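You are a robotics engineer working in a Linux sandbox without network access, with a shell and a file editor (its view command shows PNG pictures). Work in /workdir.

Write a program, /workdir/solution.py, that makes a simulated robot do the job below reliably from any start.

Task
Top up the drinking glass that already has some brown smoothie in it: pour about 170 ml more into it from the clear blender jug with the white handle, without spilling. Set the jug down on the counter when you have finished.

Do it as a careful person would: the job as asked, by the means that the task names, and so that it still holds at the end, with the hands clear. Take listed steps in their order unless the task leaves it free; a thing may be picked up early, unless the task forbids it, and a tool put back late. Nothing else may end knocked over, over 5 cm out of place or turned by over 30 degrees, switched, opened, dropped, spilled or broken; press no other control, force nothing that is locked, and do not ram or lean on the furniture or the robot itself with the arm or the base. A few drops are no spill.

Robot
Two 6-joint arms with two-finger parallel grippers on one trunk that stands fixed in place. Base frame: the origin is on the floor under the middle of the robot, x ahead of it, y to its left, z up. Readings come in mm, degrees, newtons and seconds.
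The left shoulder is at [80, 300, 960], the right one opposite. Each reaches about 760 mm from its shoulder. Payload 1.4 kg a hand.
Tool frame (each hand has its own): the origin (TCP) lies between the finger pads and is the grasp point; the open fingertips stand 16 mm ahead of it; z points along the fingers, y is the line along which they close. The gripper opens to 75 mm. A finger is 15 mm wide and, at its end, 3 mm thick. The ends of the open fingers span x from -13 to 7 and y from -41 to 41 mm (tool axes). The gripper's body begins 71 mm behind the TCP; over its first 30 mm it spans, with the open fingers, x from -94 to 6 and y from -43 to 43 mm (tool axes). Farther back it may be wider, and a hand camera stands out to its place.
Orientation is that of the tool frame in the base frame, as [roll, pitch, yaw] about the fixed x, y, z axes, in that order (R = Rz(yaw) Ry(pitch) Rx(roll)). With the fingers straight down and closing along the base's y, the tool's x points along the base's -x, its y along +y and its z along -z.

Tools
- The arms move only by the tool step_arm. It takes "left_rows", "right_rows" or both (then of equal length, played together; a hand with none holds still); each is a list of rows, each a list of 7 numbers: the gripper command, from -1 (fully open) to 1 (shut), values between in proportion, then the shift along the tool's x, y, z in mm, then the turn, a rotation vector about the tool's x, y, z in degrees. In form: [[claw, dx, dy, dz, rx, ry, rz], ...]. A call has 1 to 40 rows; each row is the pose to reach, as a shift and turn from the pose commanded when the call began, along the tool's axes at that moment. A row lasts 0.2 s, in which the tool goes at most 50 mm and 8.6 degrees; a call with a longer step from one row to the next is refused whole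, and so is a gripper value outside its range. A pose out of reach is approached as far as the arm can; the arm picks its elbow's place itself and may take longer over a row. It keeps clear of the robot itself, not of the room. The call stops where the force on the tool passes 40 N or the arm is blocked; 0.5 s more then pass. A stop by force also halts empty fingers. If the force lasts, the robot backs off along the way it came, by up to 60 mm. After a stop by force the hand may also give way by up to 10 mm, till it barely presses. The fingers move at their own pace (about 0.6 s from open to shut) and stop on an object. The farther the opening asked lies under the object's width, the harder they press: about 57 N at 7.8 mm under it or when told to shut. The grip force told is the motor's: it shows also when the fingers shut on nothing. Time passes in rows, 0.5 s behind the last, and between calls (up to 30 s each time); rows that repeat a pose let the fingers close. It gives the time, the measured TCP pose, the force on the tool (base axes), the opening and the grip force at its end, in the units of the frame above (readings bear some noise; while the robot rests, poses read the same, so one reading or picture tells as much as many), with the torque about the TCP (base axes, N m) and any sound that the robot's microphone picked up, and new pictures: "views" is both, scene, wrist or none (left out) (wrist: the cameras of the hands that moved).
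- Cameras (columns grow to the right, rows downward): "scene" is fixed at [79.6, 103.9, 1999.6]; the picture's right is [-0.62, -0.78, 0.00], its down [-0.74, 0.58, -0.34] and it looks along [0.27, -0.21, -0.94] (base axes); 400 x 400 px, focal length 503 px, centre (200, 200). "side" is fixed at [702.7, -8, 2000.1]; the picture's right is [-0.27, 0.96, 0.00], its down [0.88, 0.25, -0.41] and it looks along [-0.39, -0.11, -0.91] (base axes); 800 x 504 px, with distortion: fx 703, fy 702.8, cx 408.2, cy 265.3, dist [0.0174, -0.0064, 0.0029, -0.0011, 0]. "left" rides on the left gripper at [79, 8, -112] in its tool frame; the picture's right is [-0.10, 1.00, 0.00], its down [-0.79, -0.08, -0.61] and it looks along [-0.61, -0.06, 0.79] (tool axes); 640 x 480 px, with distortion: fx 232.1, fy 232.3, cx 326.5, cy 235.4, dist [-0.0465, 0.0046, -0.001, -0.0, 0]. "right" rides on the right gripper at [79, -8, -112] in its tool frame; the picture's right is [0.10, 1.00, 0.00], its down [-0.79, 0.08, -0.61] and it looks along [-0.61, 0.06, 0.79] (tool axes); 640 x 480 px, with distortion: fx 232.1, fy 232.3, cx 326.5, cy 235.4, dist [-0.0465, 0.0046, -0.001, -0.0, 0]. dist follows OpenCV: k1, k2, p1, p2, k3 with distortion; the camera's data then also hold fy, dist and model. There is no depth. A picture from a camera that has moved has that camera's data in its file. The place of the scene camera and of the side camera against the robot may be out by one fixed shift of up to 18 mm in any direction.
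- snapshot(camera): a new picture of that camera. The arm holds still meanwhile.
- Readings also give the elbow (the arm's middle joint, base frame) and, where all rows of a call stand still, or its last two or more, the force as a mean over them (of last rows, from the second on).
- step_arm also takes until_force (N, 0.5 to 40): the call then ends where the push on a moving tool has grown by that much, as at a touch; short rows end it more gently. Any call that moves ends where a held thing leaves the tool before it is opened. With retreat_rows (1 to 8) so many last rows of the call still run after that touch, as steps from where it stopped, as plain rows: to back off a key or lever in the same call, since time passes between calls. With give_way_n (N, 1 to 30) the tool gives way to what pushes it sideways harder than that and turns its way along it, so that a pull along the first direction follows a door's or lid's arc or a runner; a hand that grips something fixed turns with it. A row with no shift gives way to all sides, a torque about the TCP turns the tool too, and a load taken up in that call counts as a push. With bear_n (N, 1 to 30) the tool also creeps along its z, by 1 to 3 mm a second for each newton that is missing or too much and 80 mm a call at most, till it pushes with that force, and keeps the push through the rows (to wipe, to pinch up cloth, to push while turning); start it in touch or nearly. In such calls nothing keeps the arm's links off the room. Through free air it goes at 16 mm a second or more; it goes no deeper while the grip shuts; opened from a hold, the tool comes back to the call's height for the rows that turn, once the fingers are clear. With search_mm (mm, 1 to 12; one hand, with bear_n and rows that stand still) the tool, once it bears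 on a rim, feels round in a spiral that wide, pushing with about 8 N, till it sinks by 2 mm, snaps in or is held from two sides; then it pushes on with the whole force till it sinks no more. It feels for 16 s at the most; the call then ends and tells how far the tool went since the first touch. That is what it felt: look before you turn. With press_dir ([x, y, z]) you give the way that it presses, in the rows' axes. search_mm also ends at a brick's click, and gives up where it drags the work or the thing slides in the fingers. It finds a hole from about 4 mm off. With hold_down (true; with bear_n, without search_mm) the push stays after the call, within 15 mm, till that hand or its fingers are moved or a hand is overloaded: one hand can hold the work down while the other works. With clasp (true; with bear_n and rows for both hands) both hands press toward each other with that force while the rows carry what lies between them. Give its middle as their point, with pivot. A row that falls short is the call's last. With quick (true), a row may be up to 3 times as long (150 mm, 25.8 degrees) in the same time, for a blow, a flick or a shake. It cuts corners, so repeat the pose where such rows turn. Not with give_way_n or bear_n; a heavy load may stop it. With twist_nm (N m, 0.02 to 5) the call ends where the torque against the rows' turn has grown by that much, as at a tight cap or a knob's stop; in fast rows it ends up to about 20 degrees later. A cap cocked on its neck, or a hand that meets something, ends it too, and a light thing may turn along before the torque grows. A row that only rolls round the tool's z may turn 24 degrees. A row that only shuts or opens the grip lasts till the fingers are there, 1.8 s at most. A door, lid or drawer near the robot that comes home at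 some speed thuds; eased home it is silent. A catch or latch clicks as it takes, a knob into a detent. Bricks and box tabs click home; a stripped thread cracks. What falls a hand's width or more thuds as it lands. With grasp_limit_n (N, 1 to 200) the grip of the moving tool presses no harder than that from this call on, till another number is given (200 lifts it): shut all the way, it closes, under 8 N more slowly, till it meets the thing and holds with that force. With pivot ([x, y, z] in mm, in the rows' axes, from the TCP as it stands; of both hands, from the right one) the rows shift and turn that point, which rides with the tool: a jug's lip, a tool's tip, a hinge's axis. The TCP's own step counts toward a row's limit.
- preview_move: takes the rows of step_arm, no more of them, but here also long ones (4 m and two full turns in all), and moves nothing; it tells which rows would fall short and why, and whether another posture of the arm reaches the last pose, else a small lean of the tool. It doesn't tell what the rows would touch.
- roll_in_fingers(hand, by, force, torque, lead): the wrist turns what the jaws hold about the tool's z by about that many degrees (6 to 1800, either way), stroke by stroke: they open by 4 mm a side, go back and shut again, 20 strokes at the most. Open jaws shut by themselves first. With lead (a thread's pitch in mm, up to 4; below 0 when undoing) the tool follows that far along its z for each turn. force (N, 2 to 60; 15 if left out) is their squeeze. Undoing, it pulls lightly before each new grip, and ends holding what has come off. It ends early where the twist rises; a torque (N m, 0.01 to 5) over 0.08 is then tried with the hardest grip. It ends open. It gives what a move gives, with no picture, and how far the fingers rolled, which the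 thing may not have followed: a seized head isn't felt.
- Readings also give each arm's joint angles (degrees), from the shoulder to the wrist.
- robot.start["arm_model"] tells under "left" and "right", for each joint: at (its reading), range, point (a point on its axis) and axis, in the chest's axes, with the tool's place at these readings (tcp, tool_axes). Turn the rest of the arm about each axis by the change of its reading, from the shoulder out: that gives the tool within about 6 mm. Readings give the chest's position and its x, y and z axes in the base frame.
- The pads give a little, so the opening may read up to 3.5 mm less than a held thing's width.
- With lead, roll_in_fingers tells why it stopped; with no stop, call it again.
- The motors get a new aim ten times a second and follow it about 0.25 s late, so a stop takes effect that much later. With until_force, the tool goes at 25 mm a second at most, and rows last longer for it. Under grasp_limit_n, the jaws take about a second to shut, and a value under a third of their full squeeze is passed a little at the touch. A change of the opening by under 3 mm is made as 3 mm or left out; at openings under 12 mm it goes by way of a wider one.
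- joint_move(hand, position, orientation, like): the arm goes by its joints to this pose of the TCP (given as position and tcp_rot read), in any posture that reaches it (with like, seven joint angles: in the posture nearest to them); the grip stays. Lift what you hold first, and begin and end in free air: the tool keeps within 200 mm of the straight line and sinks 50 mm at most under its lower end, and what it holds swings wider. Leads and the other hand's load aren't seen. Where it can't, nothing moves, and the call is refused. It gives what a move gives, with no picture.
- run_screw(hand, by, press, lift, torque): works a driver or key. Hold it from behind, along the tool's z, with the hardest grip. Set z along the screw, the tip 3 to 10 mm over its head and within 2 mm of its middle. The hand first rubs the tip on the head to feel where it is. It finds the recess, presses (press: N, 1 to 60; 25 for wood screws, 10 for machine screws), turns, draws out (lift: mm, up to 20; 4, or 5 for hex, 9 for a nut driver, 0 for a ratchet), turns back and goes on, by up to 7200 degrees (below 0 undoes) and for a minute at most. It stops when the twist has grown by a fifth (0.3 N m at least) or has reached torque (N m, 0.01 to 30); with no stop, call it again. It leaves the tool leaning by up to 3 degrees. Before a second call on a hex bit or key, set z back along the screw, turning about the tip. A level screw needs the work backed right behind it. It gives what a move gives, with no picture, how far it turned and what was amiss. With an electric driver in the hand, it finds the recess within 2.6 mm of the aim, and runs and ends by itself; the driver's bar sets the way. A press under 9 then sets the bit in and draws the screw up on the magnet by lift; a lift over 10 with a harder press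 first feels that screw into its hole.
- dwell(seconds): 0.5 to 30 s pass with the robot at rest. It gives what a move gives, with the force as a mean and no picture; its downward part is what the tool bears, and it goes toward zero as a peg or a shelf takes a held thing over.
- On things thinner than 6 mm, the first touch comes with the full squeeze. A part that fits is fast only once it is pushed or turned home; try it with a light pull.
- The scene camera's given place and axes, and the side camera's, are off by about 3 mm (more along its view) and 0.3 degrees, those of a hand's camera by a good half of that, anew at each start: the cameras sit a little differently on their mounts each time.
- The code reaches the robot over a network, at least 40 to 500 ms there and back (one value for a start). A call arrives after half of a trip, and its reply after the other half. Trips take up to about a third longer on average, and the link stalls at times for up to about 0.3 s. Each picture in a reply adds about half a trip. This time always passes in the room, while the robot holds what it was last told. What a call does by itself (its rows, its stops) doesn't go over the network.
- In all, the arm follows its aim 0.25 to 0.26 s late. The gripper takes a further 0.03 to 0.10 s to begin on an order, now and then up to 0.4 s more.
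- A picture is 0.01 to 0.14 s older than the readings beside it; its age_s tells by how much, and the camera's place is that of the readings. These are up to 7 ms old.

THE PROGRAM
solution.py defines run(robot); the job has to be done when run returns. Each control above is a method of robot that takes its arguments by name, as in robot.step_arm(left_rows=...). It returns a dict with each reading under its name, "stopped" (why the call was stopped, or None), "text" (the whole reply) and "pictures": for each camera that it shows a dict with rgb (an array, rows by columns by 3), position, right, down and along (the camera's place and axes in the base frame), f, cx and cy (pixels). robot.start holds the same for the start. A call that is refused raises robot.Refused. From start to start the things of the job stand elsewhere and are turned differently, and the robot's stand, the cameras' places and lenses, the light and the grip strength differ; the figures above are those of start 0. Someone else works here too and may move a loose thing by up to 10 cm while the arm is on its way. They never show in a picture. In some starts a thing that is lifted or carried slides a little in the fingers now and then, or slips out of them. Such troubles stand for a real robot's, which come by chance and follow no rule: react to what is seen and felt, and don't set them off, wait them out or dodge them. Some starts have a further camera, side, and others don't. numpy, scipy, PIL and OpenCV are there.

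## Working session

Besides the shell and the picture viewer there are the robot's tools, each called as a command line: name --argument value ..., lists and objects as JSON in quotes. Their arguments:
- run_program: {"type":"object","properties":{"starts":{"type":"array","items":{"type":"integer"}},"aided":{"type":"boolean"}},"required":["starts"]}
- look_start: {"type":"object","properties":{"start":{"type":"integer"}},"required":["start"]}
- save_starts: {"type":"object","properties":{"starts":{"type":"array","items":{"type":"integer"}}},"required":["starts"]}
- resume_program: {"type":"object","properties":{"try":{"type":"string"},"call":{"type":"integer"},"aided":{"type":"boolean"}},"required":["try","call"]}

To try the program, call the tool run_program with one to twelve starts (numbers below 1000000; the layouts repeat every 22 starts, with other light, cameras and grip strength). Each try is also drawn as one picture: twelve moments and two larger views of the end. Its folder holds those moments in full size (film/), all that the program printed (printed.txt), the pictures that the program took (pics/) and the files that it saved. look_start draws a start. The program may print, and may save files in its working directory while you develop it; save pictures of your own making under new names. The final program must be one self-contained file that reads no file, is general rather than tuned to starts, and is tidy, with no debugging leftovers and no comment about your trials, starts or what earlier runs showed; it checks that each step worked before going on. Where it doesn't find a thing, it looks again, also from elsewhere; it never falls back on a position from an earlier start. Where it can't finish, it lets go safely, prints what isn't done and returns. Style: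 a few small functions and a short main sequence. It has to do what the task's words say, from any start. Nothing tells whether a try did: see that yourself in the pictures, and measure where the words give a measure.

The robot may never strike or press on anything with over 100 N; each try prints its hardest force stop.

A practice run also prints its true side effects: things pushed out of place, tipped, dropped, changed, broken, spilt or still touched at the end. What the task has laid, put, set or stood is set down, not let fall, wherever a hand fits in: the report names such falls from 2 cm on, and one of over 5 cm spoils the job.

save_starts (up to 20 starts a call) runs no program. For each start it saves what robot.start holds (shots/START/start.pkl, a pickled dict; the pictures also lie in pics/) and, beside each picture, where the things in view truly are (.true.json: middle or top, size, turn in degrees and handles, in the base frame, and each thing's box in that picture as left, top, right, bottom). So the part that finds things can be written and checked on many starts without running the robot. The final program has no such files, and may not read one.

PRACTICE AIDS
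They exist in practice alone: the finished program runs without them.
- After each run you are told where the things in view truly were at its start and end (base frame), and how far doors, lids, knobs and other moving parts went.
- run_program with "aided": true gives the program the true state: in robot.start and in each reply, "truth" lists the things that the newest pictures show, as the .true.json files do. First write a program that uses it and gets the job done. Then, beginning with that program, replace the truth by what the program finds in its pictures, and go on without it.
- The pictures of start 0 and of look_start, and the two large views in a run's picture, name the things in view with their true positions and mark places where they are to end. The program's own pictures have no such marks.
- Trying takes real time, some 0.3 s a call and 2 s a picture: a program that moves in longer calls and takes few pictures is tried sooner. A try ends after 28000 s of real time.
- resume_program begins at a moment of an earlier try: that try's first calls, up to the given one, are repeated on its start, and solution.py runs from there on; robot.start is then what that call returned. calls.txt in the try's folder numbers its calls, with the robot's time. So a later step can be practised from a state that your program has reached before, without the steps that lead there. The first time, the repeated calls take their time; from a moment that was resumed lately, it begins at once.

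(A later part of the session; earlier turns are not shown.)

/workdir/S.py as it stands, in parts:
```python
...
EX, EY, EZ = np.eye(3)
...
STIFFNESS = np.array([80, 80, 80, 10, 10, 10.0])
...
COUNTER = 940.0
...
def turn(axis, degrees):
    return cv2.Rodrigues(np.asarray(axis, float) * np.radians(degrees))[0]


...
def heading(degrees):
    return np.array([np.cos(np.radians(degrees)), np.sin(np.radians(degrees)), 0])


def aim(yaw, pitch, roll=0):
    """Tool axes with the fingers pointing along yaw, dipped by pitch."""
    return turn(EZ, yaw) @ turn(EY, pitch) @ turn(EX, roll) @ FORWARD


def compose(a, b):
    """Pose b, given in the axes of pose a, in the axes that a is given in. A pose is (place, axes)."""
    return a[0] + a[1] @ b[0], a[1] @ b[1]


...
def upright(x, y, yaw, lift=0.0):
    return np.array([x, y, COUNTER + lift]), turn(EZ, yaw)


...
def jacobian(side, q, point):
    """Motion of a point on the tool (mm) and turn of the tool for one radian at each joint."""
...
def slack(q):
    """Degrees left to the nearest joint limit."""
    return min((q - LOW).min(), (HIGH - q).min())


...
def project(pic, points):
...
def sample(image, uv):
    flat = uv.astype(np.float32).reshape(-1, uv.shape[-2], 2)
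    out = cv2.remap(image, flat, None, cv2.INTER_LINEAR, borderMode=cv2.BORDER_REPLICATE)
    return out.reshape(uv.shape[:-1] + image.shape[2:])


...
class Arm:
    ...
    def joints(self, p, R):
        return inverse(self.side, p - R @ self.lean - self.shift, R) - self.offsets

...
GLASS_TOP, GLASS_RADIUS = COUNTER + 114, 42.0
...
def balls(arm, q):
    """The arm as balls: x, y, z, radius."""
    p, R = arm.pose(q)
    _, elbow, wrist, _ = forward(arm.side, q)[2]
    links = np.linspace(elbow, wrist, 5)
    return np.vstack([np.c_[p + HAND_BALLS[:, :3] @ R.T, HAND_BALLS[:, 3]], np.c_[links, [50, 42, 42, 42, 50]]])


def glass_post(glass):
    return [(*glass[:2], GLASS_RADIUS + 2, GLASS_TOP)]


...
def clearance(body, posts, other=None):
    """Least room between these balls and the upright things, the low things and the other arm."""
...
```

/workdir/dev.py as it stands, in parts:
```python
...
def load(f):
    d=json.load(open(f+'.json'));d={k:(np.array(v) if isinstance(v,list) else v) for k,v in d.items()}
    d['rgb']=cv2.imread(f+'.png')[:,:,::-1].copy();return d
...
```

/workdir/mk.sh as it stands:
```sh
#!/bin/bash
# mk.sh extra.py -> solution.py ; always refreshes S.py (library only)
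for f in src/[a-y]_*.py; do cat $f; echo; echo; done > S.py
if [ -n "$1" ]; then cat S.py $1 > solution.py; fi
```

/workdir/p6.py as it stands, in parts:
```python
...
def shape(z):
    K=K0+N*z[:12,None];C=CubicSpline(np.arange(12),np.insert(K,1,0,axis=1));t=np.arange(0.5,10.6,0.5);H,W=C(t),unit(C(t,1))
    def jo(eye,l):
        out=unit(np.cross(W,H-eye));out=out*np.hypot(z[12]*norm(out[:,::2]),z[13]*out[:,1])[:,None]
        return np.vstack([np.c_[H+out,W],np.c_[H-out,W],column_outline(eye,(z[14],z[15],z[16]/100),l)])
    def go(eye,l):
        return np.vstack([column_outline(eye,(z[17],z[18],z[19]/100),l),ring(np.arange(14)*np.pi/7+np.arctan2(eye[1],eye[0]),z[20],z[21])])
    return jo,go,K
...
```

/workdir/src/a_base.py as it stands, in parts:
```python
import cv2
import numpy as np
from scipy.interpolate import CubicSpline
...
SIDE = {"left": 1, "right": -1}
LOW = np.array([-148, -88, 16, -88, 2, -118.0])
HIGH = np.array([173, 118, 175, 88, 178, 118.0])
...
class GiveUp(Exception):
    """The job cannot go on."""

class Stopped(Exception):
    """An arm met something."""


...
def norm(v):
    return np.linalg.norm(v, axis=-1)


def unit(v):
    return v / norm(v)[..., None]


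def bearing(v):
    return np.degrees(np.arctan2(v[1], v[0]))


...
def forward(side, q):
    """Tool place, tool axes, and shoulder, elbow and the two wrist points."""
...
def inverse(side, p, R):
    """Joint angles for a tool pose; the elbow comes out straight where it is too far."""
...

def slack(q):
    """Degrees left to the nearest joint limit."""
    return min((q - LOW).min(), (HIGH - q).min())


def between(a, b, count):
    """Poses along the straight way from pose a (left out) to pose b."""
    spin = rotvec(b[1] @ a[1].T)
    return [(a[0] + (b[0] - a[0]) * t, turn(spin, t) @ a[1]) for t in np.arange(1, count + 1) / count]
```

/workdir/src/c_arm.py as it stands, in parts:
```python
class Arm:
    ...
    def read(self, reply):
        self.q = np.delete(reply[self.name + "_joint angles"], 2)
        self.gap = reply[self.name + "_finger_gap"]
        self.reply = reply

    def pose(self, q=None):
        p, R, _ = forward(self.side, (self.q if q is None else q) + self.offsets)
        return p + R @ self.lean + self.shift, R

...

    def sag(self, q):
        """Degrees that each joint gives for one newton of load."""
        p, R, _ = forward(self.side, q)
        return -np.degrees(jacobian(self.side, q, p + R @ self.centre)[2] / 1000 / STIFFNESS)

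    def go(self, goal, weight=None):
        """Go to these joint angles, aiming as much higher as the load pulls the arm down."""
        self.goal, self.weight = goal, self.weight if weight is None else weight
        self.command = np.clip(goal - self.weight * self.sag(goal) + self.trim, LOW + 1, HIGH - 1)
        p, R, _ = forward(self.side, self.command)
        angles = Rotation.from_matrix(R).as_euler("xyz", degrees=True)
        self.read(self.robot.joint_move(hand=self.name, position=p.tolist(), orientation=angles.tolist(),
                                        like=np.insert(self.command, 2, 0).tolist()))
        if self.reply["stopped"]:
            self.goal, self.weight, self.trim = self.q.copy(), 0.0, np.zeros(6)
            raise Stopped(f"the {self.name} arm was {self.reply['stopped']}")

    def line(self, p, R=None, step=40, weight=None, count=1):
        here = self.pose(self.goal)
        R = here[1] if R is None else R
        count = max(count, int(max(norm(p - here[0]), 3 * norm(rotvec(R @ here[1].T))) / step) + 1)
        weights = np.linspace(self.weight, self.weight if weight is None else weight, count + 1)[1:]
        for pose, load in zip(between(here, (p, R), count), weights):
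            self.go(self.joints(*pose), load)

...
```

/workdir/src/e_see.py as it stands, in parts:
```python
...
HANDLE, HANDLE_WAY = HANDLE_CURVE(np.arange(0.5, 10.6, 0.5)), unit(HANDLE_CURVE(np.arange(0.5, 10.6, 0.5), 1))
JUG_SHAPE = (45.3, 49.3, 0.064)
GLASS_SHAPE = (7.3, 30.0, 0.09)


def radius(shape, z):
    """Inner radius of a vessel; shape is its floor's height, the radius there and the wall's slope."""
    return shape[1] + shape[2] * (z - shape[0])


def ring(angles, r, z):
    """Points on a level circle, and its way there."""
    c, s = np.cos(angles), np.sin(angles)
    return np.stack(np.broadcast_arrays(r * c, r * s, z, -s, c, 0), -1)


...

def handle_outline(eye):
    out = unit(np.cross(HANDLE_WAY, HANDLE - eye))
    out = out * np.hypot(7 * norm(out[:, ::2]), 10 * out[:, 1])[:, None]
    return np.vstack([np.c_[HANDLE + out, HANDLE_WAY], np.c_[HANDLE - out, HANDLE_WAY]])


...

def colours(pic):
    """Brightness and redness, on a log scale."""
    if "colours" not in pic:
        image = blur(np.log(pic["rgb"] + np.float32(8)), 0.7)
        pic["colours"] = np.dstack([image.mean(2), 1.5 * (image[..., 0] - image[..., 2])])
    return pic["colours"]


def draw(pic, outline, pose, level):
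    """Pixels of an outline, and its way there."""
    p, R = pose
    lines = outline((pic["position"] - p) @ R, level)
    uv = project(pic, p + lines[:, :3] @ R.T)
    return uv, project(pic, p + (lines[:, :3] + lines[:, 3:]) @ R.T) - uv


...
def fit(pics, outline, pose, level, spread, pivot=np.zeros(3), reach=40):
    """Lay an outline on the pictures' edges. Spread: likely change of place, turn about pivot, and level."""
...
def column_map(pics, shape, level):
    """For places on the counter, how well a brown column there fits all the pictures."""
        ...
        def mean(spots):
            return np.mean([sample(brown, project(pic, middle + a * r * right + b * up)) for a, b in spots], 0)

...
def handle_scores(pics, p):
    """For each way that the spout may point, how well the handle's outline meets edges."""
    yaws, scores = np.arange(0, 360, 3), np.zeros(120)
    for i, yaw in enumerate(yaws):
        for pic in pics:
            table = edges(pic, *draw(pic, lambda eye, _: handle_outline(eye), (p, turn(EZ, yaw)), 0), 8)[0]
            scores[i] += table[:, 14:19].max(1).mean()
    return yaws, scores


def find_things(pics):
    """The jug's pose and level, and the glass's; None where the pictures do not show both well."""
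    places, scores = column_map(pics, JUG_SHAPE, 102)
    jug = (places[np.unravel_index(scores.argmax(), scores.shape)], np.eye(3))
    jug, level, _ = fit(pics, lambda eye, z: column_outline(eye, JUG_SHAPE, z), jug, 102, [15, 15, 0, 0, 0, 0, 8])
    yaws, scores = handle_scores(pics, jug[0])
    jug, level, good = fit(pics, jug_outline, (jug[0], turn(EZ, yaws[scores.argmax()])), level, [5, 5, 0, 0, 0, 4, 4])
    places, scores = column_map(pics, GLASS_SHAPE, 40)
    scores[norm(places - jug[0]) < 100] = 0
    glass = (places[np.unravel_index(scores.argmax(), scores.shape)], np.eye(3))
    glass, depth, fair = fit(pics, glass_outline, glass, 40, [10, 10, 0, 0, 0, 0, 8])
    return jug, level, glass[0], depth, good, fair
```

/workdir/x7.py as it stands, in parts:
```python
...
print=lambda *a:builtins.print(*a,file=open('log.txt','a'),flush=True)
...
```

View /workdir/v/a.png

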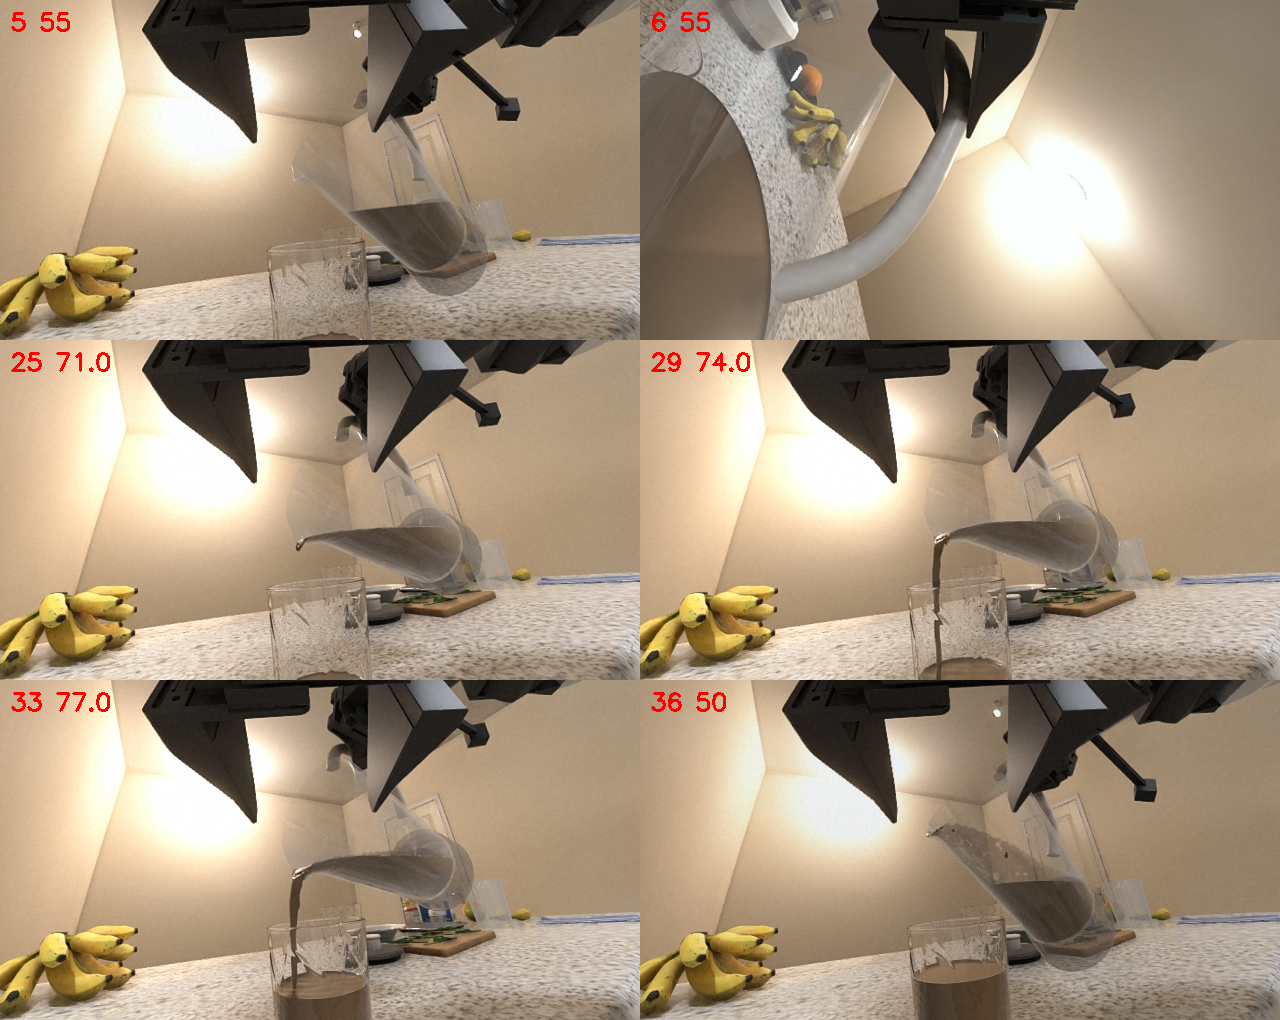

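```bash
cd /workdir && cat > src/f_hold.py <<'E'
GRIP_POINT = np.array([-115.2, 0, 178])
LIP = np.array([75, 0, 245.0])
HOLDS = [(side, pitch, skew) for side in (1, -1) for pitch, skew in ((20, 0), (10, 0), (3, 0), (10, 25))]


def grip_pose(side, pitch, skew):
    """The tool in the jug's axes, pinching the handle from one side."""
    R = aim(-(90 - skew) * side, pitch)
    return GRIP_POINT + 3 * R[:, 2], R


def mass_centre(tilt):
    return np.array([0.2 * tilt, 0, 95 + 0.3 * tilt])


def pour_pose(glass, yaw, tilt):
    """The jug with its lip over the glass, or beside it while it is still nearly upright."""
    R, (c, s, _) = turn(EZ, yaw) @ turn(EY, tilt), heading(tilt)
    lip = np.r_[glass[:2], max(GLASS_TOP + 32, COUNTER + 35 + 245 * c - 17 * s)]
    return lip - heading(yaw) * (8 + 1.3 * max(0, 52 - tilt)) - R @ LIP, R
E
./mk.sh; cat > p10.py <<'E'
from devs import *
import json
class FA(Arm):
    def __init__(s,side):
        s.side=side;s.offsets,s.lean,s.shift=np.zeros(6),np.zeros(3),np.zeros(3)
def margin(arm,jug,grip,tilt=0,w=10.5):
    q=arm.joints(*compose(jug,grip))
    if slack(q)<0: return slack(q)
    c=q+w*np.degrees(jacobian(arm.side,q,jug[0]+jug[1]@mass_centre(tilt))[2]/1000/STIFFNESS)
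    return min(slack(q),slack(c))
def take(arm,jug,grip,glass):
    p,R=compose(upright(*jug),grip)
    m=min(margin(arm,upright(*jug,25),grip),*(slack(arm.joints(p-b*R[:,2],R)) for b in (0,70)))
    if m>0: m=min(m,*(clearance(balls(arm,arm.joints(p-b*R[:,2],R)),glass_post(glass))/2 for b in (0,70)))
    return m
def lay(s):
    T=json.load(open(f'shots/{s}/pics/000_scene.true.json'))['things']
    g=np.array([t for t in T if 'patterned' in t['name']][0]['centre']);j=[t for t in T if 'jug' in t['name']][0]
    return np.r_[(np.array(j['centre'])+27*heading(j['yaw']))[:2],j['yaw']],g
def ranges(v,Y,th):
    ok=v>th;o=[]
    if not ok.any(): return '-'
    for i in range(len(Y)):
        if ok[i] and not ok[i-1]:
            k=i
            while ok[(k+1)%len(Y)]: k+=1
            o.append(f'{Y[i]}..{Y[k%len(Y)]}')
    return ','.join(o)
if __name__=='__main__':
  Y=np.arange(-180,180,5)
  for s in range(22):
    jug,g=lay(s);print(s,jug,g[:2])
    for a in (1,-1):
      for side in (1,-1):
        o=f"   {'LR'[a<0]}{'+-'[side<0]}"
        for h in HOLDS:
            if h[0]!=side: continue
            grip=grip_pose(*h);arm=FA(a)
            t=np.array([take(arm,np.r_[jug[:2],y],grip,g) for y in Y])
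            p=np.array([min(margin(arm,pour_pose(g,y,t),grip,t) for t in (0,30,55,70,80)) for y in Y])
            o+=f" | {ranges(t,Y,4):>10s} P{p.max():3.0f}@{Y[p.argmax()]:4d}" if p.max()>3 and not h[2] else f" | {ranges(t,Y,4):>10s}"+' '*(10*(not h[2]))
        print(o)
E
time python3 p10.py
```

```text
0 [ 441.3 -106.8  111. ] [437.  62.]
   L+ |    -15..60 P 37@  35 |    -10..75 P 35@  25 |    -10..80 P 34@  20 |    -30..55
   L- |  -115..-75 P 37@-100 | -170..-165,-110..-75 P 35@ -90 | -175..-165,-105..-80 P 34@ -85 | -150..-145,-100..-55
   R+ |    60..160 P 37@ 110 |    60..165 P 35@ 100 |    65..165 P 34@  95 |    45..135
   R- |   -110..-5 P 36@ -25 |   -110..-5 P 35@ -15 |  -105..-10 P 34@ -10 |    -85..10
1 [ 430.5 -100.4 -155. ] [515.  88.]
   L+ |    -20..65 P 36@  45 |    -20..75 P 35@  35 |    -15..85 P 34@  25 |    -40..60
   L- |  -145..-75 P 36@ -95 |  -140..-75 P 35@ -85 |  -140..-80 P 34@ -75 |  -125..-55
   R+ |    65..165 P 29@ 110 |    65..170 P 35@ 100 |    65..165 P 34@  90 |    45..140
   R- |   -105..-5 P 29@ -30 |   -110..-5 P 35@ -15 |  -110..-10 P 34@ -10 |    -80..10
2 [ 508.5 -138.    91. ] [541. 142.]
   L+ |    -15..45 P 37@  50 |    -20..60 P 35@  40 |    -15..65 P 34@  35 |    -35..45
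   L- |  -130..-75 P 37@ -85 |  -140..-70 P 35@ -75 |  -140..-70 P 34@ -70 |  -120..-50
   R+ |    50..145           |    50..160 P  9@ 115 |    55..160 P 25@ 115 |    30..130
   R- |  -105..-10           |  -120..-10 P  9@ -30 |  -120..-15 P 25@ -30 |     -90..5
3 [ 505.9 -274.6  124. ] [547.  56.]
   L+ |          - P 37@  40 |          - P 35@  30 |    -15..20 P 34@  25 |    -35..10
   L- |          - P 36@ -95 |          - P 35@ -85 |  -125..-90 P 34@ -80 |  -115..-70
   R+ |    35..135 P 25@ 105 |    35..145 P 35@  95 |    40..145 P 34@  85 |    20..115
   R- |  -130..-30 P 25@ -35 |  -135..-30 P 35@ -20 |  -135..-35 P 34@ -15 |  -110..-10
4 [ 546.1 -196.3  -27. ] [685.  74.]
   L+ |          -           |    -10..35           |    -20..45 P 16@  50 |    -35..25
   L- |          -           |  -125..-80           |  -135..-70 P 16@ -90 |  -120..-55
   R+ |    45..135           |    40..145           |    45..155           |    25..125
   R- |  -110..-20           |  -125..-20           |  -130..-20           |    -100..0
5 [ 634.4 -135.4 -102. ] [597. 157.]
   L+ |          - P 36@  55 |     15..20 P 35@  45 |     -5..40 P 34@  35 |    -20..25
   L- |          - P 36@ -85 |   -95..-90 P 35@ -75 |  -115..-70 P 34@ -65 |  -100..-55
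   R+ |    45..115           |    45..125           |    45..135           |    20..110
   R- |   -80..-15           |   -95..-10           |  -100..-15           |    -80..10
6 [ 488.9 -110.  -112. ] [467. 123.]
   L+ |    -15..55 P 37@  45 |     -5..70 P 35@  35 |     -5..75 P 34@  30 |    -25..55
   L- | -145..-145,-120..-75 P 36@ -95 |  -120..-70 P 35@ -85 | -165..-165,-120..-75 P 34@ -75 |  -100..-50
   R+ |    55..155 P 34@ 115 |    55..165 P 35@ 105 |    60..165 P 34@  95 |    35..135
   R- |  -105..-10 P 33@ -25 |   -115..-5 P 35@ -10 |  -120..-10 P 34@  -5 |    -90..10
7 [ 598.5 -140.9   55. ] [698. 181.]
   L+ |          -           |     -5..40 P 15@  65 |    -15..50 P 27@  60 |    -30..35
   L- |          -           |  -115..-75 P 15@ -85 |  -130..-65 P 27@ -80 |  -110..-50
   R+ |    45..125           |    45..135           |    45..145           |    25..120
   R- |   -90..-15           |  -105..-10           |  -110..-15           |    -85..10
8 [560.6 -86.5 115. ] [646. 198.]
   L+ |     -5..50 P 31@  60 |    -10..65 P 35@  45 |    -10..70 P 34@  40 |    -30..50
   L- |  -125..-70 P 31@ -80 |  -140..-65 P 35@ -65 |  -145..-65 P 34@ -60 |  -125..-45
   R+ |    50..135           |    50..145           |    55..155           |    30..130
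   R- |    -90..-5           |   -100..-5           |  -110..-10           |    -85..15
9 [ 472.2  -85.3 -173. ] [642. 155.]
   L+ |    -15..65 P 27@  55 |    -15..75 P 35@  45 |    -10..85 P 34@  35 |    -35..60
   L- |  -150..-70 P 27@ -85 |  -160..-70 P 35@ -70 |  -170..-75 P 34@ -65 |  -145..-50
   R+ |    60..155           |    60..165           |    65..170           |    40..140
   R- |   -100..-5           |   -110..-5           |  -115..-10           |    -85..15
10 [ 516.  -173.1    2. ] [557.  82.]
   L+ |     -5..30 P 36@  45 |    -20..45 P 35@  35 |    -20..55 P 34@  25 |    -40..35
   L- |  -120..-85 P 37@ -90 |  -140..-75 P 35@ -80 |  -140..-75 P 34@ -75 |  -115..-55
   R+ |    45..145           |    45..155 P 30@ 110 |    50..155 P 34@  95 |    30..125
   R- |  -110..-15           |  -125..-15 P 30@ -35 |  -125..-20 P 34@ -20 |     -95..5
11 [ 461.9 -260.9   -4. ] [638.  80.]
   L+ |          - P 15@  50 |    -20..25 P 34@  50 |    -30..35 P 34@  30 |    -45..20
   L- |          - P 13@ -90 |  -135..-90 P 34@ -95 |  -145..-80 P 34@ -70 |  -130..-65
   R+ |    40..140           |    40..145           |    45..140           |    25..115
   R- |  -130..-30           |  -135..-30           |  -130..-35           |  -100..-15
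12 [641.1 -78.   15. ] [547. 169.]
   L+ |          - P 36@  55 |     10..45 P 35@  45 |      5..55 P 34@  35 |    -10..40
   L- |          - P 36@ -85 |  -110..-70 P 35@ -75 |  -110..-60 P 34@ -65 |   -90..-45
   R+ |    50..110           |    50..125           |    50..130           |    25..110
   R- |   -70..-10           |    -85..-5           |    -90..-5           |    -70..15
13 [ 586.5 -237.2  -11. ] [595. -14.]
   L+ |          - P 12@  40 |          - P 34@  45 |          - P 34@  20 |     -15..0
   L- |          - P 12@-100 |          - P 34@-105 |          - P 34@ -80 |   -95..-75
   R+ |    35..120 P 22@ 100 |    35..135 P 35@  90 |    40..140 P 34@  80 |    15..115
   R- |  -110..-25 P 22@ -40 |  -120..-20 P 35@ -30 |  -120..-25 P 34@ -20 |    -100..0
14 [ 587.  -190.1 -105. ] [587. 124.]
   L+ |          - P 36@  50 |     10..15 P 35@  40 |    -10..35 P 34@  30 |    -25..20
   L- |          - P 37@ -85 |  -100..-95 P 35@ -75 |  -120..-75 P 34@ -70 |  -105..-60
   R+ |    40..125           |    40..135           |    45..145           |    20..120
   R- |  -100..-20           |  -115..-15           |  -120..-20           |     -95..5
15 [ 561.4 -128.1   85. ] [513.  59.]
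   L+ |      0..35 P 37@  40 |      5..50 P 35@  30 |      5..60 P 34@  25 |    -15..40
   L- |  -105..-80 P 37@ -95 |  -100..-70 P 35@ -85 |   -95..-70 P 34@ -80 |   -85..-45
   R+ |    50..135 P 37@ 105 |    45..145 P 35@  95 |    50..155 P 34@  90 |    30..125
   R- |   -95..-10 P 36@ -30 |  -100..-10 P 35@ -20 |   -95..-15 P 34@ -10 |    -85..10
16 [538.  -63.9  -2. ] [672. 222.]
   L+ |     -5..60 P 13@  65 |    -10..75 P 34@  60 |    -10..80 P 34@  45 |    -30..60
   L- |  -135..-65 P 13@ -75 |  -145..-65 P 34@ -75 |  -155..-65 P 34@ -55 |  -130..-45
   R+ |    55..140           |    55..155           |    60..160           |    35..135
   R- |    -90..-5           |    -100..0           |   -110..-5           |    -80..15
17 [ 551.2 -221.1   96. ] [562.  20.]
   L+ |          - P 36@  40 |      0..15 P 35@  30 |    -15..35 P 34@  20 |    -30..20
   L- |          - P 37@ -95 |  -110..-95 P 35@ -85 |  -125..-80 P 34@ -80 |  -105..-60
   R+ |    40..130 P 29@ 100 |    40..145 P 35@  90 |    45..155 P 34@  85 |    20..120
   R- |  -115..-20 P 29@ -35 |  -125..-20 P 35@ -25 |  -130..-25 P 34@ -20 |    -100..0
18 [ 499.4 -109.    74. ] [646. 254.]
   L+ |    -15..55 P 34@  65 |    -15..65 P 35@  55 |    -15..75 P 34@  45 |    -35..50
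   L- |  -140..-75 P 33@ -75 |  -155..-70 P 35@ -60 |  -160..-70 P 34@ -55 |  -140..-50
   R+ |    55..150           |    55..160           |    60..165           |    35..135
   R- |  -105..-10           |   -115..-5           |  -120..-10           |    -90..10
19 [ 576.8 -113.7    7. ] [524.  96.]
   L+ |      5..35 P 36@  45 |      5..55 P 35@  35 |      5..60 P 34@  30 |    -20..40
   L- |  -105..-80 P 37@ -90 |  -105..-65 P 35@ -80 |  -100..-65 P 34@ -75 |   -85..-45
   R+ |    50..130 P 21@ 110 |    45..145 P 35@ 105 |    50..150 P 34@  90 |    30..125
   R- |   -90..-10 P 22@ -30 |  -105..-10 P 35@ -20 |  -100..-10 P 34@ -10 |    -85..10
20 [ 510.9 -107.1    4. ] [556. 262.]
   L+ |    -10..50 P 36@  65 |    -15..65 P 35@  55 |    -15..75 P 34@  50 |    -35..50
   L- |  -135..-70 P 36@ -75 |  -150..-70 P 35@ -65 |  -155..-70 P 34@ -55 |  -135..-50
   R+ |    55..150           |    55..160           |    55..165           |    35..135
   R- |  -100..-10           |   -115..-5           |  -120..-10           |    -90..10
21 [ 496.8 -143.3   82. ] [627. 173.]
   L+ |    -15..45 P 36@  55 |    -20..60 P 35@  45 |    -15..65 P 34@  40 |    -40..45
   L- |  -135..-75 P 36@ -80 |  -150..-70 P 35@ -70 |  -155..-75 P 34@ -65 |  -135..-50
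   R+ |    50..150           |    50..160           |    55..160           |    35..130
   R- |  -110..-10           |  -120..-10           |  -120..-15           |     -90..5
real	0m19.149s
user	0m19.017s
sys	0m0.068s
```

```bash
cd /workdir && python3 - <<'E'
import re
s=open('src/e_see.py').read()
a=s.index('def ring(');b=s.index('def colours(')
s=s[:a]+'''def volume(shape, level):
    """Millilitres in an upright vessel."""
    a, b = shape[1], radius(shape, level)
    return np.pi * (level - shape[0]) * (a * a + a * b + b * b) / 3000


def wall(shape, angles, z):
    r = radius(shape, z)
    return np.stack(np.broadcast_arrays(r * np.cos(angles), r * np.sin(angles), z), -1)


def arc(shape, angles, height):
    """Points along a vessel's wall at height(angle), and their way there."""
    here, ahead = (wall(shape, a, height(a)) for a in (angles, angles + 0.01))
    return np.c_[here, unit(ahead - here)]


def column_outline(eye, up, level, shape=JUG_SHAPE):
    """Outline of the smoothie in a vessel's own axes: sides, floor, and the surface's near and far edge."""
    def surface(angles):
        lean = up[0] * np.cos(angles) + up[1] * np.sin(angles)
        return np.maximum((level - lean * radius(shape, 0)) / (up[2] + shape[2] * lean), shape[0])

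    facing, fan = np.arctan2(eye[1], eye[0]), np.linspace(-0.8, 0.8, 9)
    half = np.arccos(min(radius(shape, level) / np.hypot(*eye[:2]), 0.7))
    angles = facing + np.repeat([half, -half], 6)
    z = shape[0] + (surface(angles) - shape[0]) * np.tile(np.linspace(0.08, 0.92, 6), 2)
    sides = wall(shape, angles, z)
    return np.vstack([np.c_[sides, wall(shape, angles, z + 1) - sides],
                      arc(shape, facing + fan * half, lambda _: shape[0]),
                      arc(shape, facing + fan * half, surface),
                      arc(shape, facing + np.pi + fan * (np.pi - half), surface)])


def handle_outline(eye, *_):
    out = unit(np.cross(HANDLE_WAY, HANDLE - eye))
    out = out * np.hypot(7 * norm(out[:, ::2]), 10 * out[:, 1])[:, None]
    return np.vstack([np.c_[HANDLE + out, HANDLE_WAY], np.c_[HANDLE - out, HANDLE_WAY]])


def jug_outline(eye, up, level):
    return np.vstack([handle_outline(eye), column_outline(eye, up, level)])


def held_outline(eye, _, level):
    """The jug's outline without the surface, which may lean."""
    return jug_outline(eye, EZ, level)[:-18]


def glass_outline(eye, up, level):
    angles = np.arange(14) * np.pi / 7 + np.arctan2(eye[1], eye[0])
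    rim = arc((0, GLASS_RADIUS, 0), angles, lambda _: GLASS_TOP - COUNTER)
    return np.vstack([column_outline(eye, up, level, GLASS_SHAPE), rim])


'''+s[b:]
s=s.replace('lines = outline((pic["position"] - p) @ R, level)','lines = outline((pic["position"] - p) @ R, R[2], level)')
s=s.replace('lambda eye, _: handle_outline(eye)','handle_outline')
a=s.index('def find_things(')
s=s[:a]+'''def find_things(pics):
    """The jug and the glass, or None where the pictures do not show both well."""
    places, scores = column_map(pics, JUG_SHAPE, 102)
    jug = (places[np.unravel_index(scores.argmax(), scores.shape)], np.eye(3))
    jug, level, _ = fit(pics, column_outline, jug, 102, [15, 15, 0, 0, 0, 0, 12])
    yaws, scores = handle_scores(pics, jug[0])
    jug, level, good = fit(pics, jug_outline, (jug[0], turn(EZ, yaws[scores.argmax()])), level, [5, 5, 0, 0, 0, 4, 4])
    places, scores = column_map(pics, GLASS_SHAPE, 45)
    scores[norm(places - jug[0]) < 100] = 0
    glass = (places[np.unravel_index(scores.argmax(), scores.shape)], np.eye(3))
    glass, depth, fair = fit(pics, glass_outline, glass, 45, [10, 10, 0, 0, 0, 0, 12])
    return Things(np.r_[jug[0][:2], bearing(jug[1][:, 0])], level, glass[0], depth) if min(good, fair) > 0.2 else None


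def glass_level(before, pic, glass, start):
    """Level in the glass: how far up its far wall has turned brown since the picture before."""
    z = np.arange(start - 8, GLASS_TOP - COUNTER, 0.25)
    angles = np.radians(bearing(glass - pic["position"]) + np.linspace(-55, 55, 23))
    uv = project(pic, glass + wall(GLASS_SHAPE, angles, z[:, None]))
    now, then = sample(colours(pic), uv), sample(colours(before), uv)
    brown = np.median(then[z < start - 2], (0, 1))
    turned = np.mean(norm(now - brown) < norm(now - then), 1)
    return z[np.cumsum(np.where(z < start, 1, turned) - 0.5).argmax()]
'''
s=s.replace('''GLASS_SHAPE = (7.3, 30.0, 0.09)
''','''GLASS_SHAPE = (7.3, 30.0, 0.09)
Things = namedtuple("Things", "jug level glass depth")
''')
open('src/e_see.py','w').write(s)

s=open('src/a_base.py').read()
s=s.replace('import cv2\n','from collections import namedtuple\nfrom itertools import product\n\nimport cv2\n')
s=s.replace('''class Stopped(Exception):
    """An arm met something."""''','''class Retry(Exception):
    """A step did not work; look again and plan anew."""''')
s=s.replace('''def slack(q):''','''def sag(side, q, centre):
    """Degrees that each joint gives for one newton of load at this point of the tool."""
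    p, R, _ = forward(side, q)
    return -np.degrees(jacobian(side, q, p + R @ centre)[2] / 1000 / STIFFNESS)


def slack(q):''')
open('src/a_base.py','w').write(s)

s=open('src/c_arm.py').read()
a=s.index('    def sag(self');b=s.index('    def line(')
s=s[:a]+'''    def go(self, goal, weight=None):
        """Go to these joint angles, aiming as much higher as the load pulls the arm down."""
        self.goal, self.weight = goal, self.weight if weight is None else weight
        self.command = np.clip(goal - self.weight * sag(self.side, goal, self.centre) + self.trim, LOW + 1, HIGH - 1)
        p, R, _ = forward(self.side, self.command)
        angles = Rotation.from_matrix(R).as_euler("xyz", degrees=True)
        try:
            self.read(self.robot.joint_move(hand=self.name, position=p.tolist(), orientation=angles.tolist(),
                                            like=np.insert(self.command, 2, 0).tolist()))
            trouble = self.reply["stopped"]
        except self.robot.Refused as refusal:
            trouble = refusal
        if trouble:
            self.goal = self.q.copy()
            raise Retry(f"the {self.name} arm did not get there: {trouble}")

'''+s[b:]
open('src/c_arm.py','w').write(s)
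E
cat > src/d_plan.py <<'E'
HAND_BALLS = np.array([[-3, 32, 4, 14], [-3, -32, 4, 14], [-22, 28, -32, 28], [-22, -28, -32, 28],
                       [-18, 22, -85, 32], [-18, -22, -85, 32], [-70, 22, -85, 32], [-70, -22, -85, 32],
                       [-44, 0, -125, 42], [-44, 0, -170, 58], [85, 0, -118, 22], [40, 0, -118, 14]], float)
JUG_BALLS = np.array([[0, 0, 40, 62], [0, 0, 110, 64], [0, 0, 195, 80], [-90, 0, 200, 38], [-85, 0, 125, 38]], float)
GLASS_TOP, GLASS_RADIUS = COUNTER + 114, 42.0
JUG_HEIGHT = 245.0


def placed(pose, body):
    return np.c_[pose[0] + body[:, :3] @ pose[1].T, body[:, 3]]


def balls(arm, q):
    """The arm as balls: x, y, z, radius."""
    _, elbow, wrist, _ = forward(arm.side, q)[2]
    return np.vstack([placed(arm.pose(q), HAND_BALLS), np.c_[np.linspace(elbow, wrist, 5), [50, 42, 42, 42, 50]]])


def glass_post(glass):
    """The glass as an upright post: x, y, radius, top."""
    return [(*glass[:2], GLASS_RADIUS + 2, GLASS_TOP)]


def all_posts(things):
    place, spout, top = things.jug[:2], heading(things.jug[2])[:2], COUNTER + JUG_HEIGHT
    return [(*(place + 5 * spout), 71, top), (*(place - 95 * spout), 35, top)] + glass_post(things.glass)


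def post_room(body, posts):
    x, y, z, r = body.T
    return min(((np.hypot(np.maximum(np.hypot(x - px, y - py) - size, 0), np.maximum(z - top, 0)) - r).min()
                for px, py, size, top in posts), default=np.inf)


def ball_room(body, other):
    return (norm(body[:, None, :3] - other[:, :3]) - body[:, 3:] - other[:, 3]).min()


def clearance(body, posts, other):
    """Least room between these balls and low things on the counter, upright things, and other balls."""
    x, _, z, r = body.T
    low = (np.hypot(np.maximum(320 - x, 0), np.maximum(z - COUNTER - 45, 0)) - r).min()
    return min(low, post_room(body, posts), ball_room(body, other) - 10)


def route(arm, target, posts, other):
    """Corners of a free way through joint space."""
    start = arm.goal
    need = min(25, *(clearance(balls(arm, q), posts, other) - 3 for q in (start, target)))

    def free(a, b):
        steps = np.linspace(a, b, int(abs(b - a).max() / 3) + 2)[1:]
        return all(clearance(balls(arm, q), posts, other) > need for q in steps)

    if free(start, target):
        return [target]
    random = np.random.default_rng(0)
    for attempt in range(600):
        shares = (0.5,) if attempt < 150 else (0.15, 0.85)
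        away = np.array([0, -20, -15, 0, 0, 0]) + random.normal(0, [10, 15, 15, 15, 15, 5]) * min(2, 0.5 + attempt / 60)
        corners = [np.clip(start + (target - start) * s + away, LOW + 5, HIGH - 5) for s in shares] + [target]
        if all(free(a, b) for a, b in zip([start] + corners, corners)):
            return corners
    raise GiveUp(f"no free way for the {arm.name} arm")


def travel(arm, target, posts, load=()):
    """Move an empty hand round the things, the other arm and what that holds."""
    if abs(target - arm.goal).max() > 0.1:
        arm.trim = np.zeros(6)
        for corner in route(arm, target, posts, np.vstack([balls(arm.other, arm.other.q), *load])):
            arm.go(corner)


def rest_pose(arm, view=0):
    """Drawn back from the counter, looking over it in one of several ways."""
    x, y, z, yaw, pitch = ((240, 345, 1120, -12, 28), (255, 260, 1230, -10, 45), (225, 420, 1180, -28, 38))[view % 3]
    return inverse(arm.side, np.array([x, y * arm.side, z]), aim(yaw * arm.side, pitch))
E
cat > src/f_hold.py <<'E'
GRIP_POINT = np.array([-115.2, 0, 178])
LIP = np.array([75, 0, 245.0])
LIFT, APPROACH = 28.0, 75.0
GRIPS = {(20, 0): 0, (10, 0): 0, (3, 0): 0.2, (30, 0): 0.3, (10, 25): 0.25, (3, 25): 0.4, (10, -10): 0.5, (3, -10): 0.6}
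Step = namedtuple("Step", "cost arm grip yaw pours")


def grip_pose(side, pitch, skew):
    """The tool in the jug's axes, pinching the handle from one side."""
    R = aim(-(90 - skew) * side, pitch)
    return GRIP_POINT + 3 * R[:, 2], R


def drawn_back(pose, by):
    return pose[0] - by * pose[1][:, 2], pose[1]


def mass_centre(jug, grip):
    """The middle of the load in the tool's axes; it runs toward the lip as the jug tilts."""
    tilt = np.degrees(np.arccos(np.clip(jug[1][2, 2], -1, 1)))
    return ([0.2 * tilt, 0, 95 + 0.3 * tilt] - grip[0]) @ grip[1]


def pour_pose(glass, yaw, tilt):
    """The jug with its lip over the glass, or beside it while it is still nearly upright."""
    R, (c, s, _) = turn(EZ, yaw) @ turn(EY, tilt), heading(tilt)
    lip = glass + EZ * max(GLASS_TOP - COUNTER + 32, 35 + 245 * c - 17 * s)
    return lip - heading(yaw) * (7 + 1.3 * max(0, 52 - tilt)) - R @ LIP, R


def margin(arm, grip, jugs, glass):
    """Room left to the joint limits (degrees) and to the glass (mm) while the arm holds the jug in these poses."""
    least = 40
    for jug in jugs:
        q = arm.joints(*compose(jug, grip))
        if min(least, slack(q)) <= 0:
            return 0
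        strained = q - 10.5 * sag(arm.side, q, mass_centre(jug, grip))
        least = min(least, slack(q), slack(strained), post_room(balls(arm, q), glass_post(glass)) - 5)
    return least


def reach_margin(arm, grip, jug, glass):
    """The same for taking the standing jug, or letting go of it."""
    least = margin(arm, grip, [upright(*jug, LIFT)], glass)
    for back in (0, APPROACH / 2, APPROACH) if least > 0 else ():
        q = arm.joints(*drawn_back(compose(upright(*jug), grip), back))
        least = min(least, slack(q), post_room(balls(arm, q), glass_post(glass)))
    return least


def penalty(room):
    return 3 / room if room > 1 else np.inf


def pour_steps(arm, grip, glass):
    """Ways that the spout may point while this hand pours, the best first."""
    steps = [Step(penalty(margin(arm, grip, [pour_pose(glass, yaw, t) for t in (80, 55, 30, 0)], glass) - 4),
                  arm, grip, yaw, True) for yaw in range(-180, 180, 10)]
    return sorted((s for s in steps if s.cost < np.inf), key=lambda s: s.cost)


def carry_cost(step, jug, glass):
    """Cost of carrying the jug straight from its place to where the pour begins."""
    way = between(upright(*jug, LIFT), pour_pose(glass, step.yaw, 0), 6)
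    if min(post_room(placed(pose, JUG_BALLS), glass_post(glass)) for pose in way) < 18:
        return np.inf
    return penalty(margin(step.arm, step.grip, way, glass)) + norm(way[-1][0] - way[0][0]) / 1000


def next_step(arms, things):
    """The first step of the best plan: a hand and a grip to pour with, or to turn the jug for another grip."""
    yaws, glass = things.jug[2] + np.arange(0, 360, 6), things.glass
    jugs = [np.r_[things.jug[:2], yaw] for yaw in yaws]
    best, turns = [Step(np.inf, None, None, 0, False)] * len(yaws), []
    for arm, side, ((pitch, skew), extra) in product(arms, (1, -1), GRIPS.items()):
        grip = grip_pose(side, pitch, skew)
        room = np.array([reach_margin(arm, grip, jug, glass) for jug in jugs])
        safe = np.minimum(room, (np.minimum(np.roll(room, 1), np.roll(room, -1)) + room) / 2)
        costs = [1 + extra + penalty(r) for r in (room[0], *safe[1:])]
        pours = pour_steps(arm, grip, glass)[:5] if skew == 0 and pitch < 30 else []
        for i in np.flatnonzero(np.isfinite(costs)):
            for step in pours:
                if costs[i] + step.cost < best[i].cost:
                    step = step._replace(cost=costs[i] + step.cost + carry_cost(step, jugs[i], glass))
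                    best[i] = min(best[i], step, key=lambda s: s.cost)
            for way in (1, -1):
                k = (i + way) % len(yaws)
                while room[k] > 0:
                    turns.append((i, k, Step(costs[i] + penalty(room[k]), arm, grip, yaws[k], False)))
                    k = (k + way) % len(yaws)
    for i, k, step in turns * 3:
        if step.cost + best[k].cost < best[i].cost:
            best[i] = step._replace(cost=step.cost + best[k].cost)
    if best[0].arm is None:
        raise GiveUp("no hand can take the jug's handle and pour from here")
    return best[0]


def inspect_pose(step, things):
    """On the way to the handle, looking down at the jug and the counter."""
    arm, posts = step.arm, all_posts(things)
    handle, R = compose(upright(*things.jug), step.grip)
    near = handle - 110 * heading(bearing(R[:, 2])) + 30 * EZ
    for p in np.linspace(near, arm.pose(rest_pose(arm))[0], 15):
        q = arm.joints(p, aim(bearing(handle - p), 38))
        if slack(q) > 5 and post_room(balls(arm, q), posts) > 25:
            return q
    return rest_pose(arm)


def watch_pose(step, glass):
    """Where the free hand's camera sees the glass and the pour, clear of the jug and the pouring arm."""
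    watcher, options = step.arm.other, []
    jugs = [pour_pose(glass, step.yaw, tilt) for tilt in (0, 30, 55, 80)]
    bodies = [np.vstack([balls(step.arm, step.arm.joints(*compose(j, step.grip))), placed(j, JUG_BALLS)]) for j in jugs]
    for around, distance, askew in product(range(60, 310, 10), (250, 300, 370, 450), (0, 15, -15)):
        eye = glass + distance * heading(around) + 130 * EZ
        R = aim(around + 180 + askew, np.degrees(np.arctan2(130, distance - 35)) - 3)
        q = watcher.joints(eye - R @ [79, 8 * watcher.side, -112], R)
        if slack(q) > 4:
            room = clearance(balls(watcher, q), glass_post(glass), np.vstack(bodies))
            ray = np.c_[np.linspace(eye, glass + 60 * EZ, 10), np.linspace(5, 35, 10)]
            if room > 10 and ball_room(ray[:-2], np.vstack(bodies[2:])) > 0:
                slant = heading(around) @ heading(step.yaw)
                options.append((distance / 300 + slant**2 + abs(askew) / 100 + 8 / room + 2 / slack(q), q))
    if not options:
        raise GiveUp("the free hand finds no place to watch the glass from")
    return min(options, key=lambda option: option[0])[1]
E
./mk.sh; cat > p11.py <<'E'
from devs import *
from p10 import lay
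import sys
class FA(Arm):
    def __init__(s,name):
        s.name=name;s.side=SIDE[name];s.offsets,s.lean,s.shift=np.zeros(6),np.zeros(3),np.zeros(3)
L,R=FA('left'),FA('right');L.other,R.other=R,L
def name(st):
    z=st.grip[1][:,2];b=bearing(z);return f"{st.arm.name[0].upper()}{'+' if b<0 else '-'} p{np.degrees(np.arcsin(-z[2])):.0f} s{90-abs(b):.0f} {'POUR' if st.pours else 'turn'} {(st.yaw+180)%360-180:.0f} ({st.cost:.2f})"
def show(jug,g):
    o=''
    for k in range(5):
        th=Things(jug,100,np.r_[g[:2],940],41)
        try: st=next_step((L,R),th)
        except GiveUp as e: return o+'GIVEUP'
        o+=name(st)+' ; '
        if st.pours:
            try: q=watch_pose(st,th.glass)
            except GiveUp: return o+'NOWATCH'
            p,Rr=st.arm.other.pose(q);e=p+Rr@[79,0,-112]-th.glass
            return o+f'watch {bearing(e):.0f} {np.hypot(*e[:2]):.0f} ask {(bearing(Rr[:,2])-bearing(-e)+180)%360-180:.0f}'
        jug=np.r_[jug[:2],st.yaw]
if __name__=='__main__':
  for s in range(22):
    t=time.time();jug,g=lay(s);print(s,round(jug[2]),show(jug,g),round(time.time()-t,1))
E
python3 p11.py
```

```text
0 111 R+ p10 s0 POUR 100 (1.27) ; watch 162 300 ask -2 2.0
1 -155 L- p20 s0 turn -83 (4.66) ; R- p10 s0 POUR -20 (1.47) ; watch 101 298 ask 14 4.3
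2 91 R+ p3 s0 POUR 110 (1.64) ; watch 172 250 ask -2 1.5
3 124 R+ p10 s0 POUR 90 (1.45) ; watch 171 370 ask -1 1.8
4 -27 L+ p10 s25 turn 9 (3.19) ; L+ p3 s0 POUR 50 (1.75) ; NOWATCH 1.7
5 -102 R- p3 s0 turn -60 (4.70) ; R- p10 s25 turn 6 (3.23) ; L+ p3 s0 POUR 80 (1.64) ; NOWATCH 2.2
6 -112 R- p10 s0 turn -10 (2.99) ; L+ p20 s0 POUR 70 (1.40) ; watch -161 450 ask 1 3.7
7 55 R+ p10 s25 turn 37 (3.13) ; L+ p3 s0 POUR 60 (1.66) ; NOWATCH 1.7
8 115 R+ p20 s0 turn 55 (2.63) ; L+ p10 s0 POUR 60 (1.40) ; NOWATCH 2.3
9 -173 L- p3 s-10 turn -95 (4.63) ; R- p20 s0 turn -5 (2.78) ; L+ p10 s0 POUR 50 (1.44) ; watch -101 448 ask -14 3.9
10 2 L+ p10 s0 POUR 60 (1.36) ; NOWATCH 1.7
11 -4 L+ p10 s0 POUR 50 (1.47) ; watch -101 368 ask -14 1.1
12 15 L+ p10 s0 POUR 80 (1.42) ; NOWATCH 0.9
13 -11 GIVEUP 1.0
14 -105 R- p10 s0 turn -63 (4.40) ; R- p10 s25 turn -3 (3.24) ; L+ p3 s0 POUR 70 (1.67) ; NOWATCH 2.4
15 85 R+ p20 s0 POUR 110 (1.28) ; watch 172 300 ask -2 1.5
16 -2 L+ p10 s0 POUR 70 (1.48) ; NOWATCH 1.1
17 96 R+ p10 s0 POUR 90 (1.32) ; watch 171 370 ask -1 1.4
18 74 L+ p3 s0 POUR 60 (1.76) ; NOWATCH 1.4
19 7 L+ p10 s0 POUR 70 (1.40) ; NOWATCH 1.3
20 4 L+ p20 s0 POUR 80 (1.44) ; watch -141 452 ask 16 1.4
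21 82 R+ p20 s0 turn 52 (2.78) ; L+ p10 s0 POUR 60 (1.44) ; NOWATCH 2.6
```

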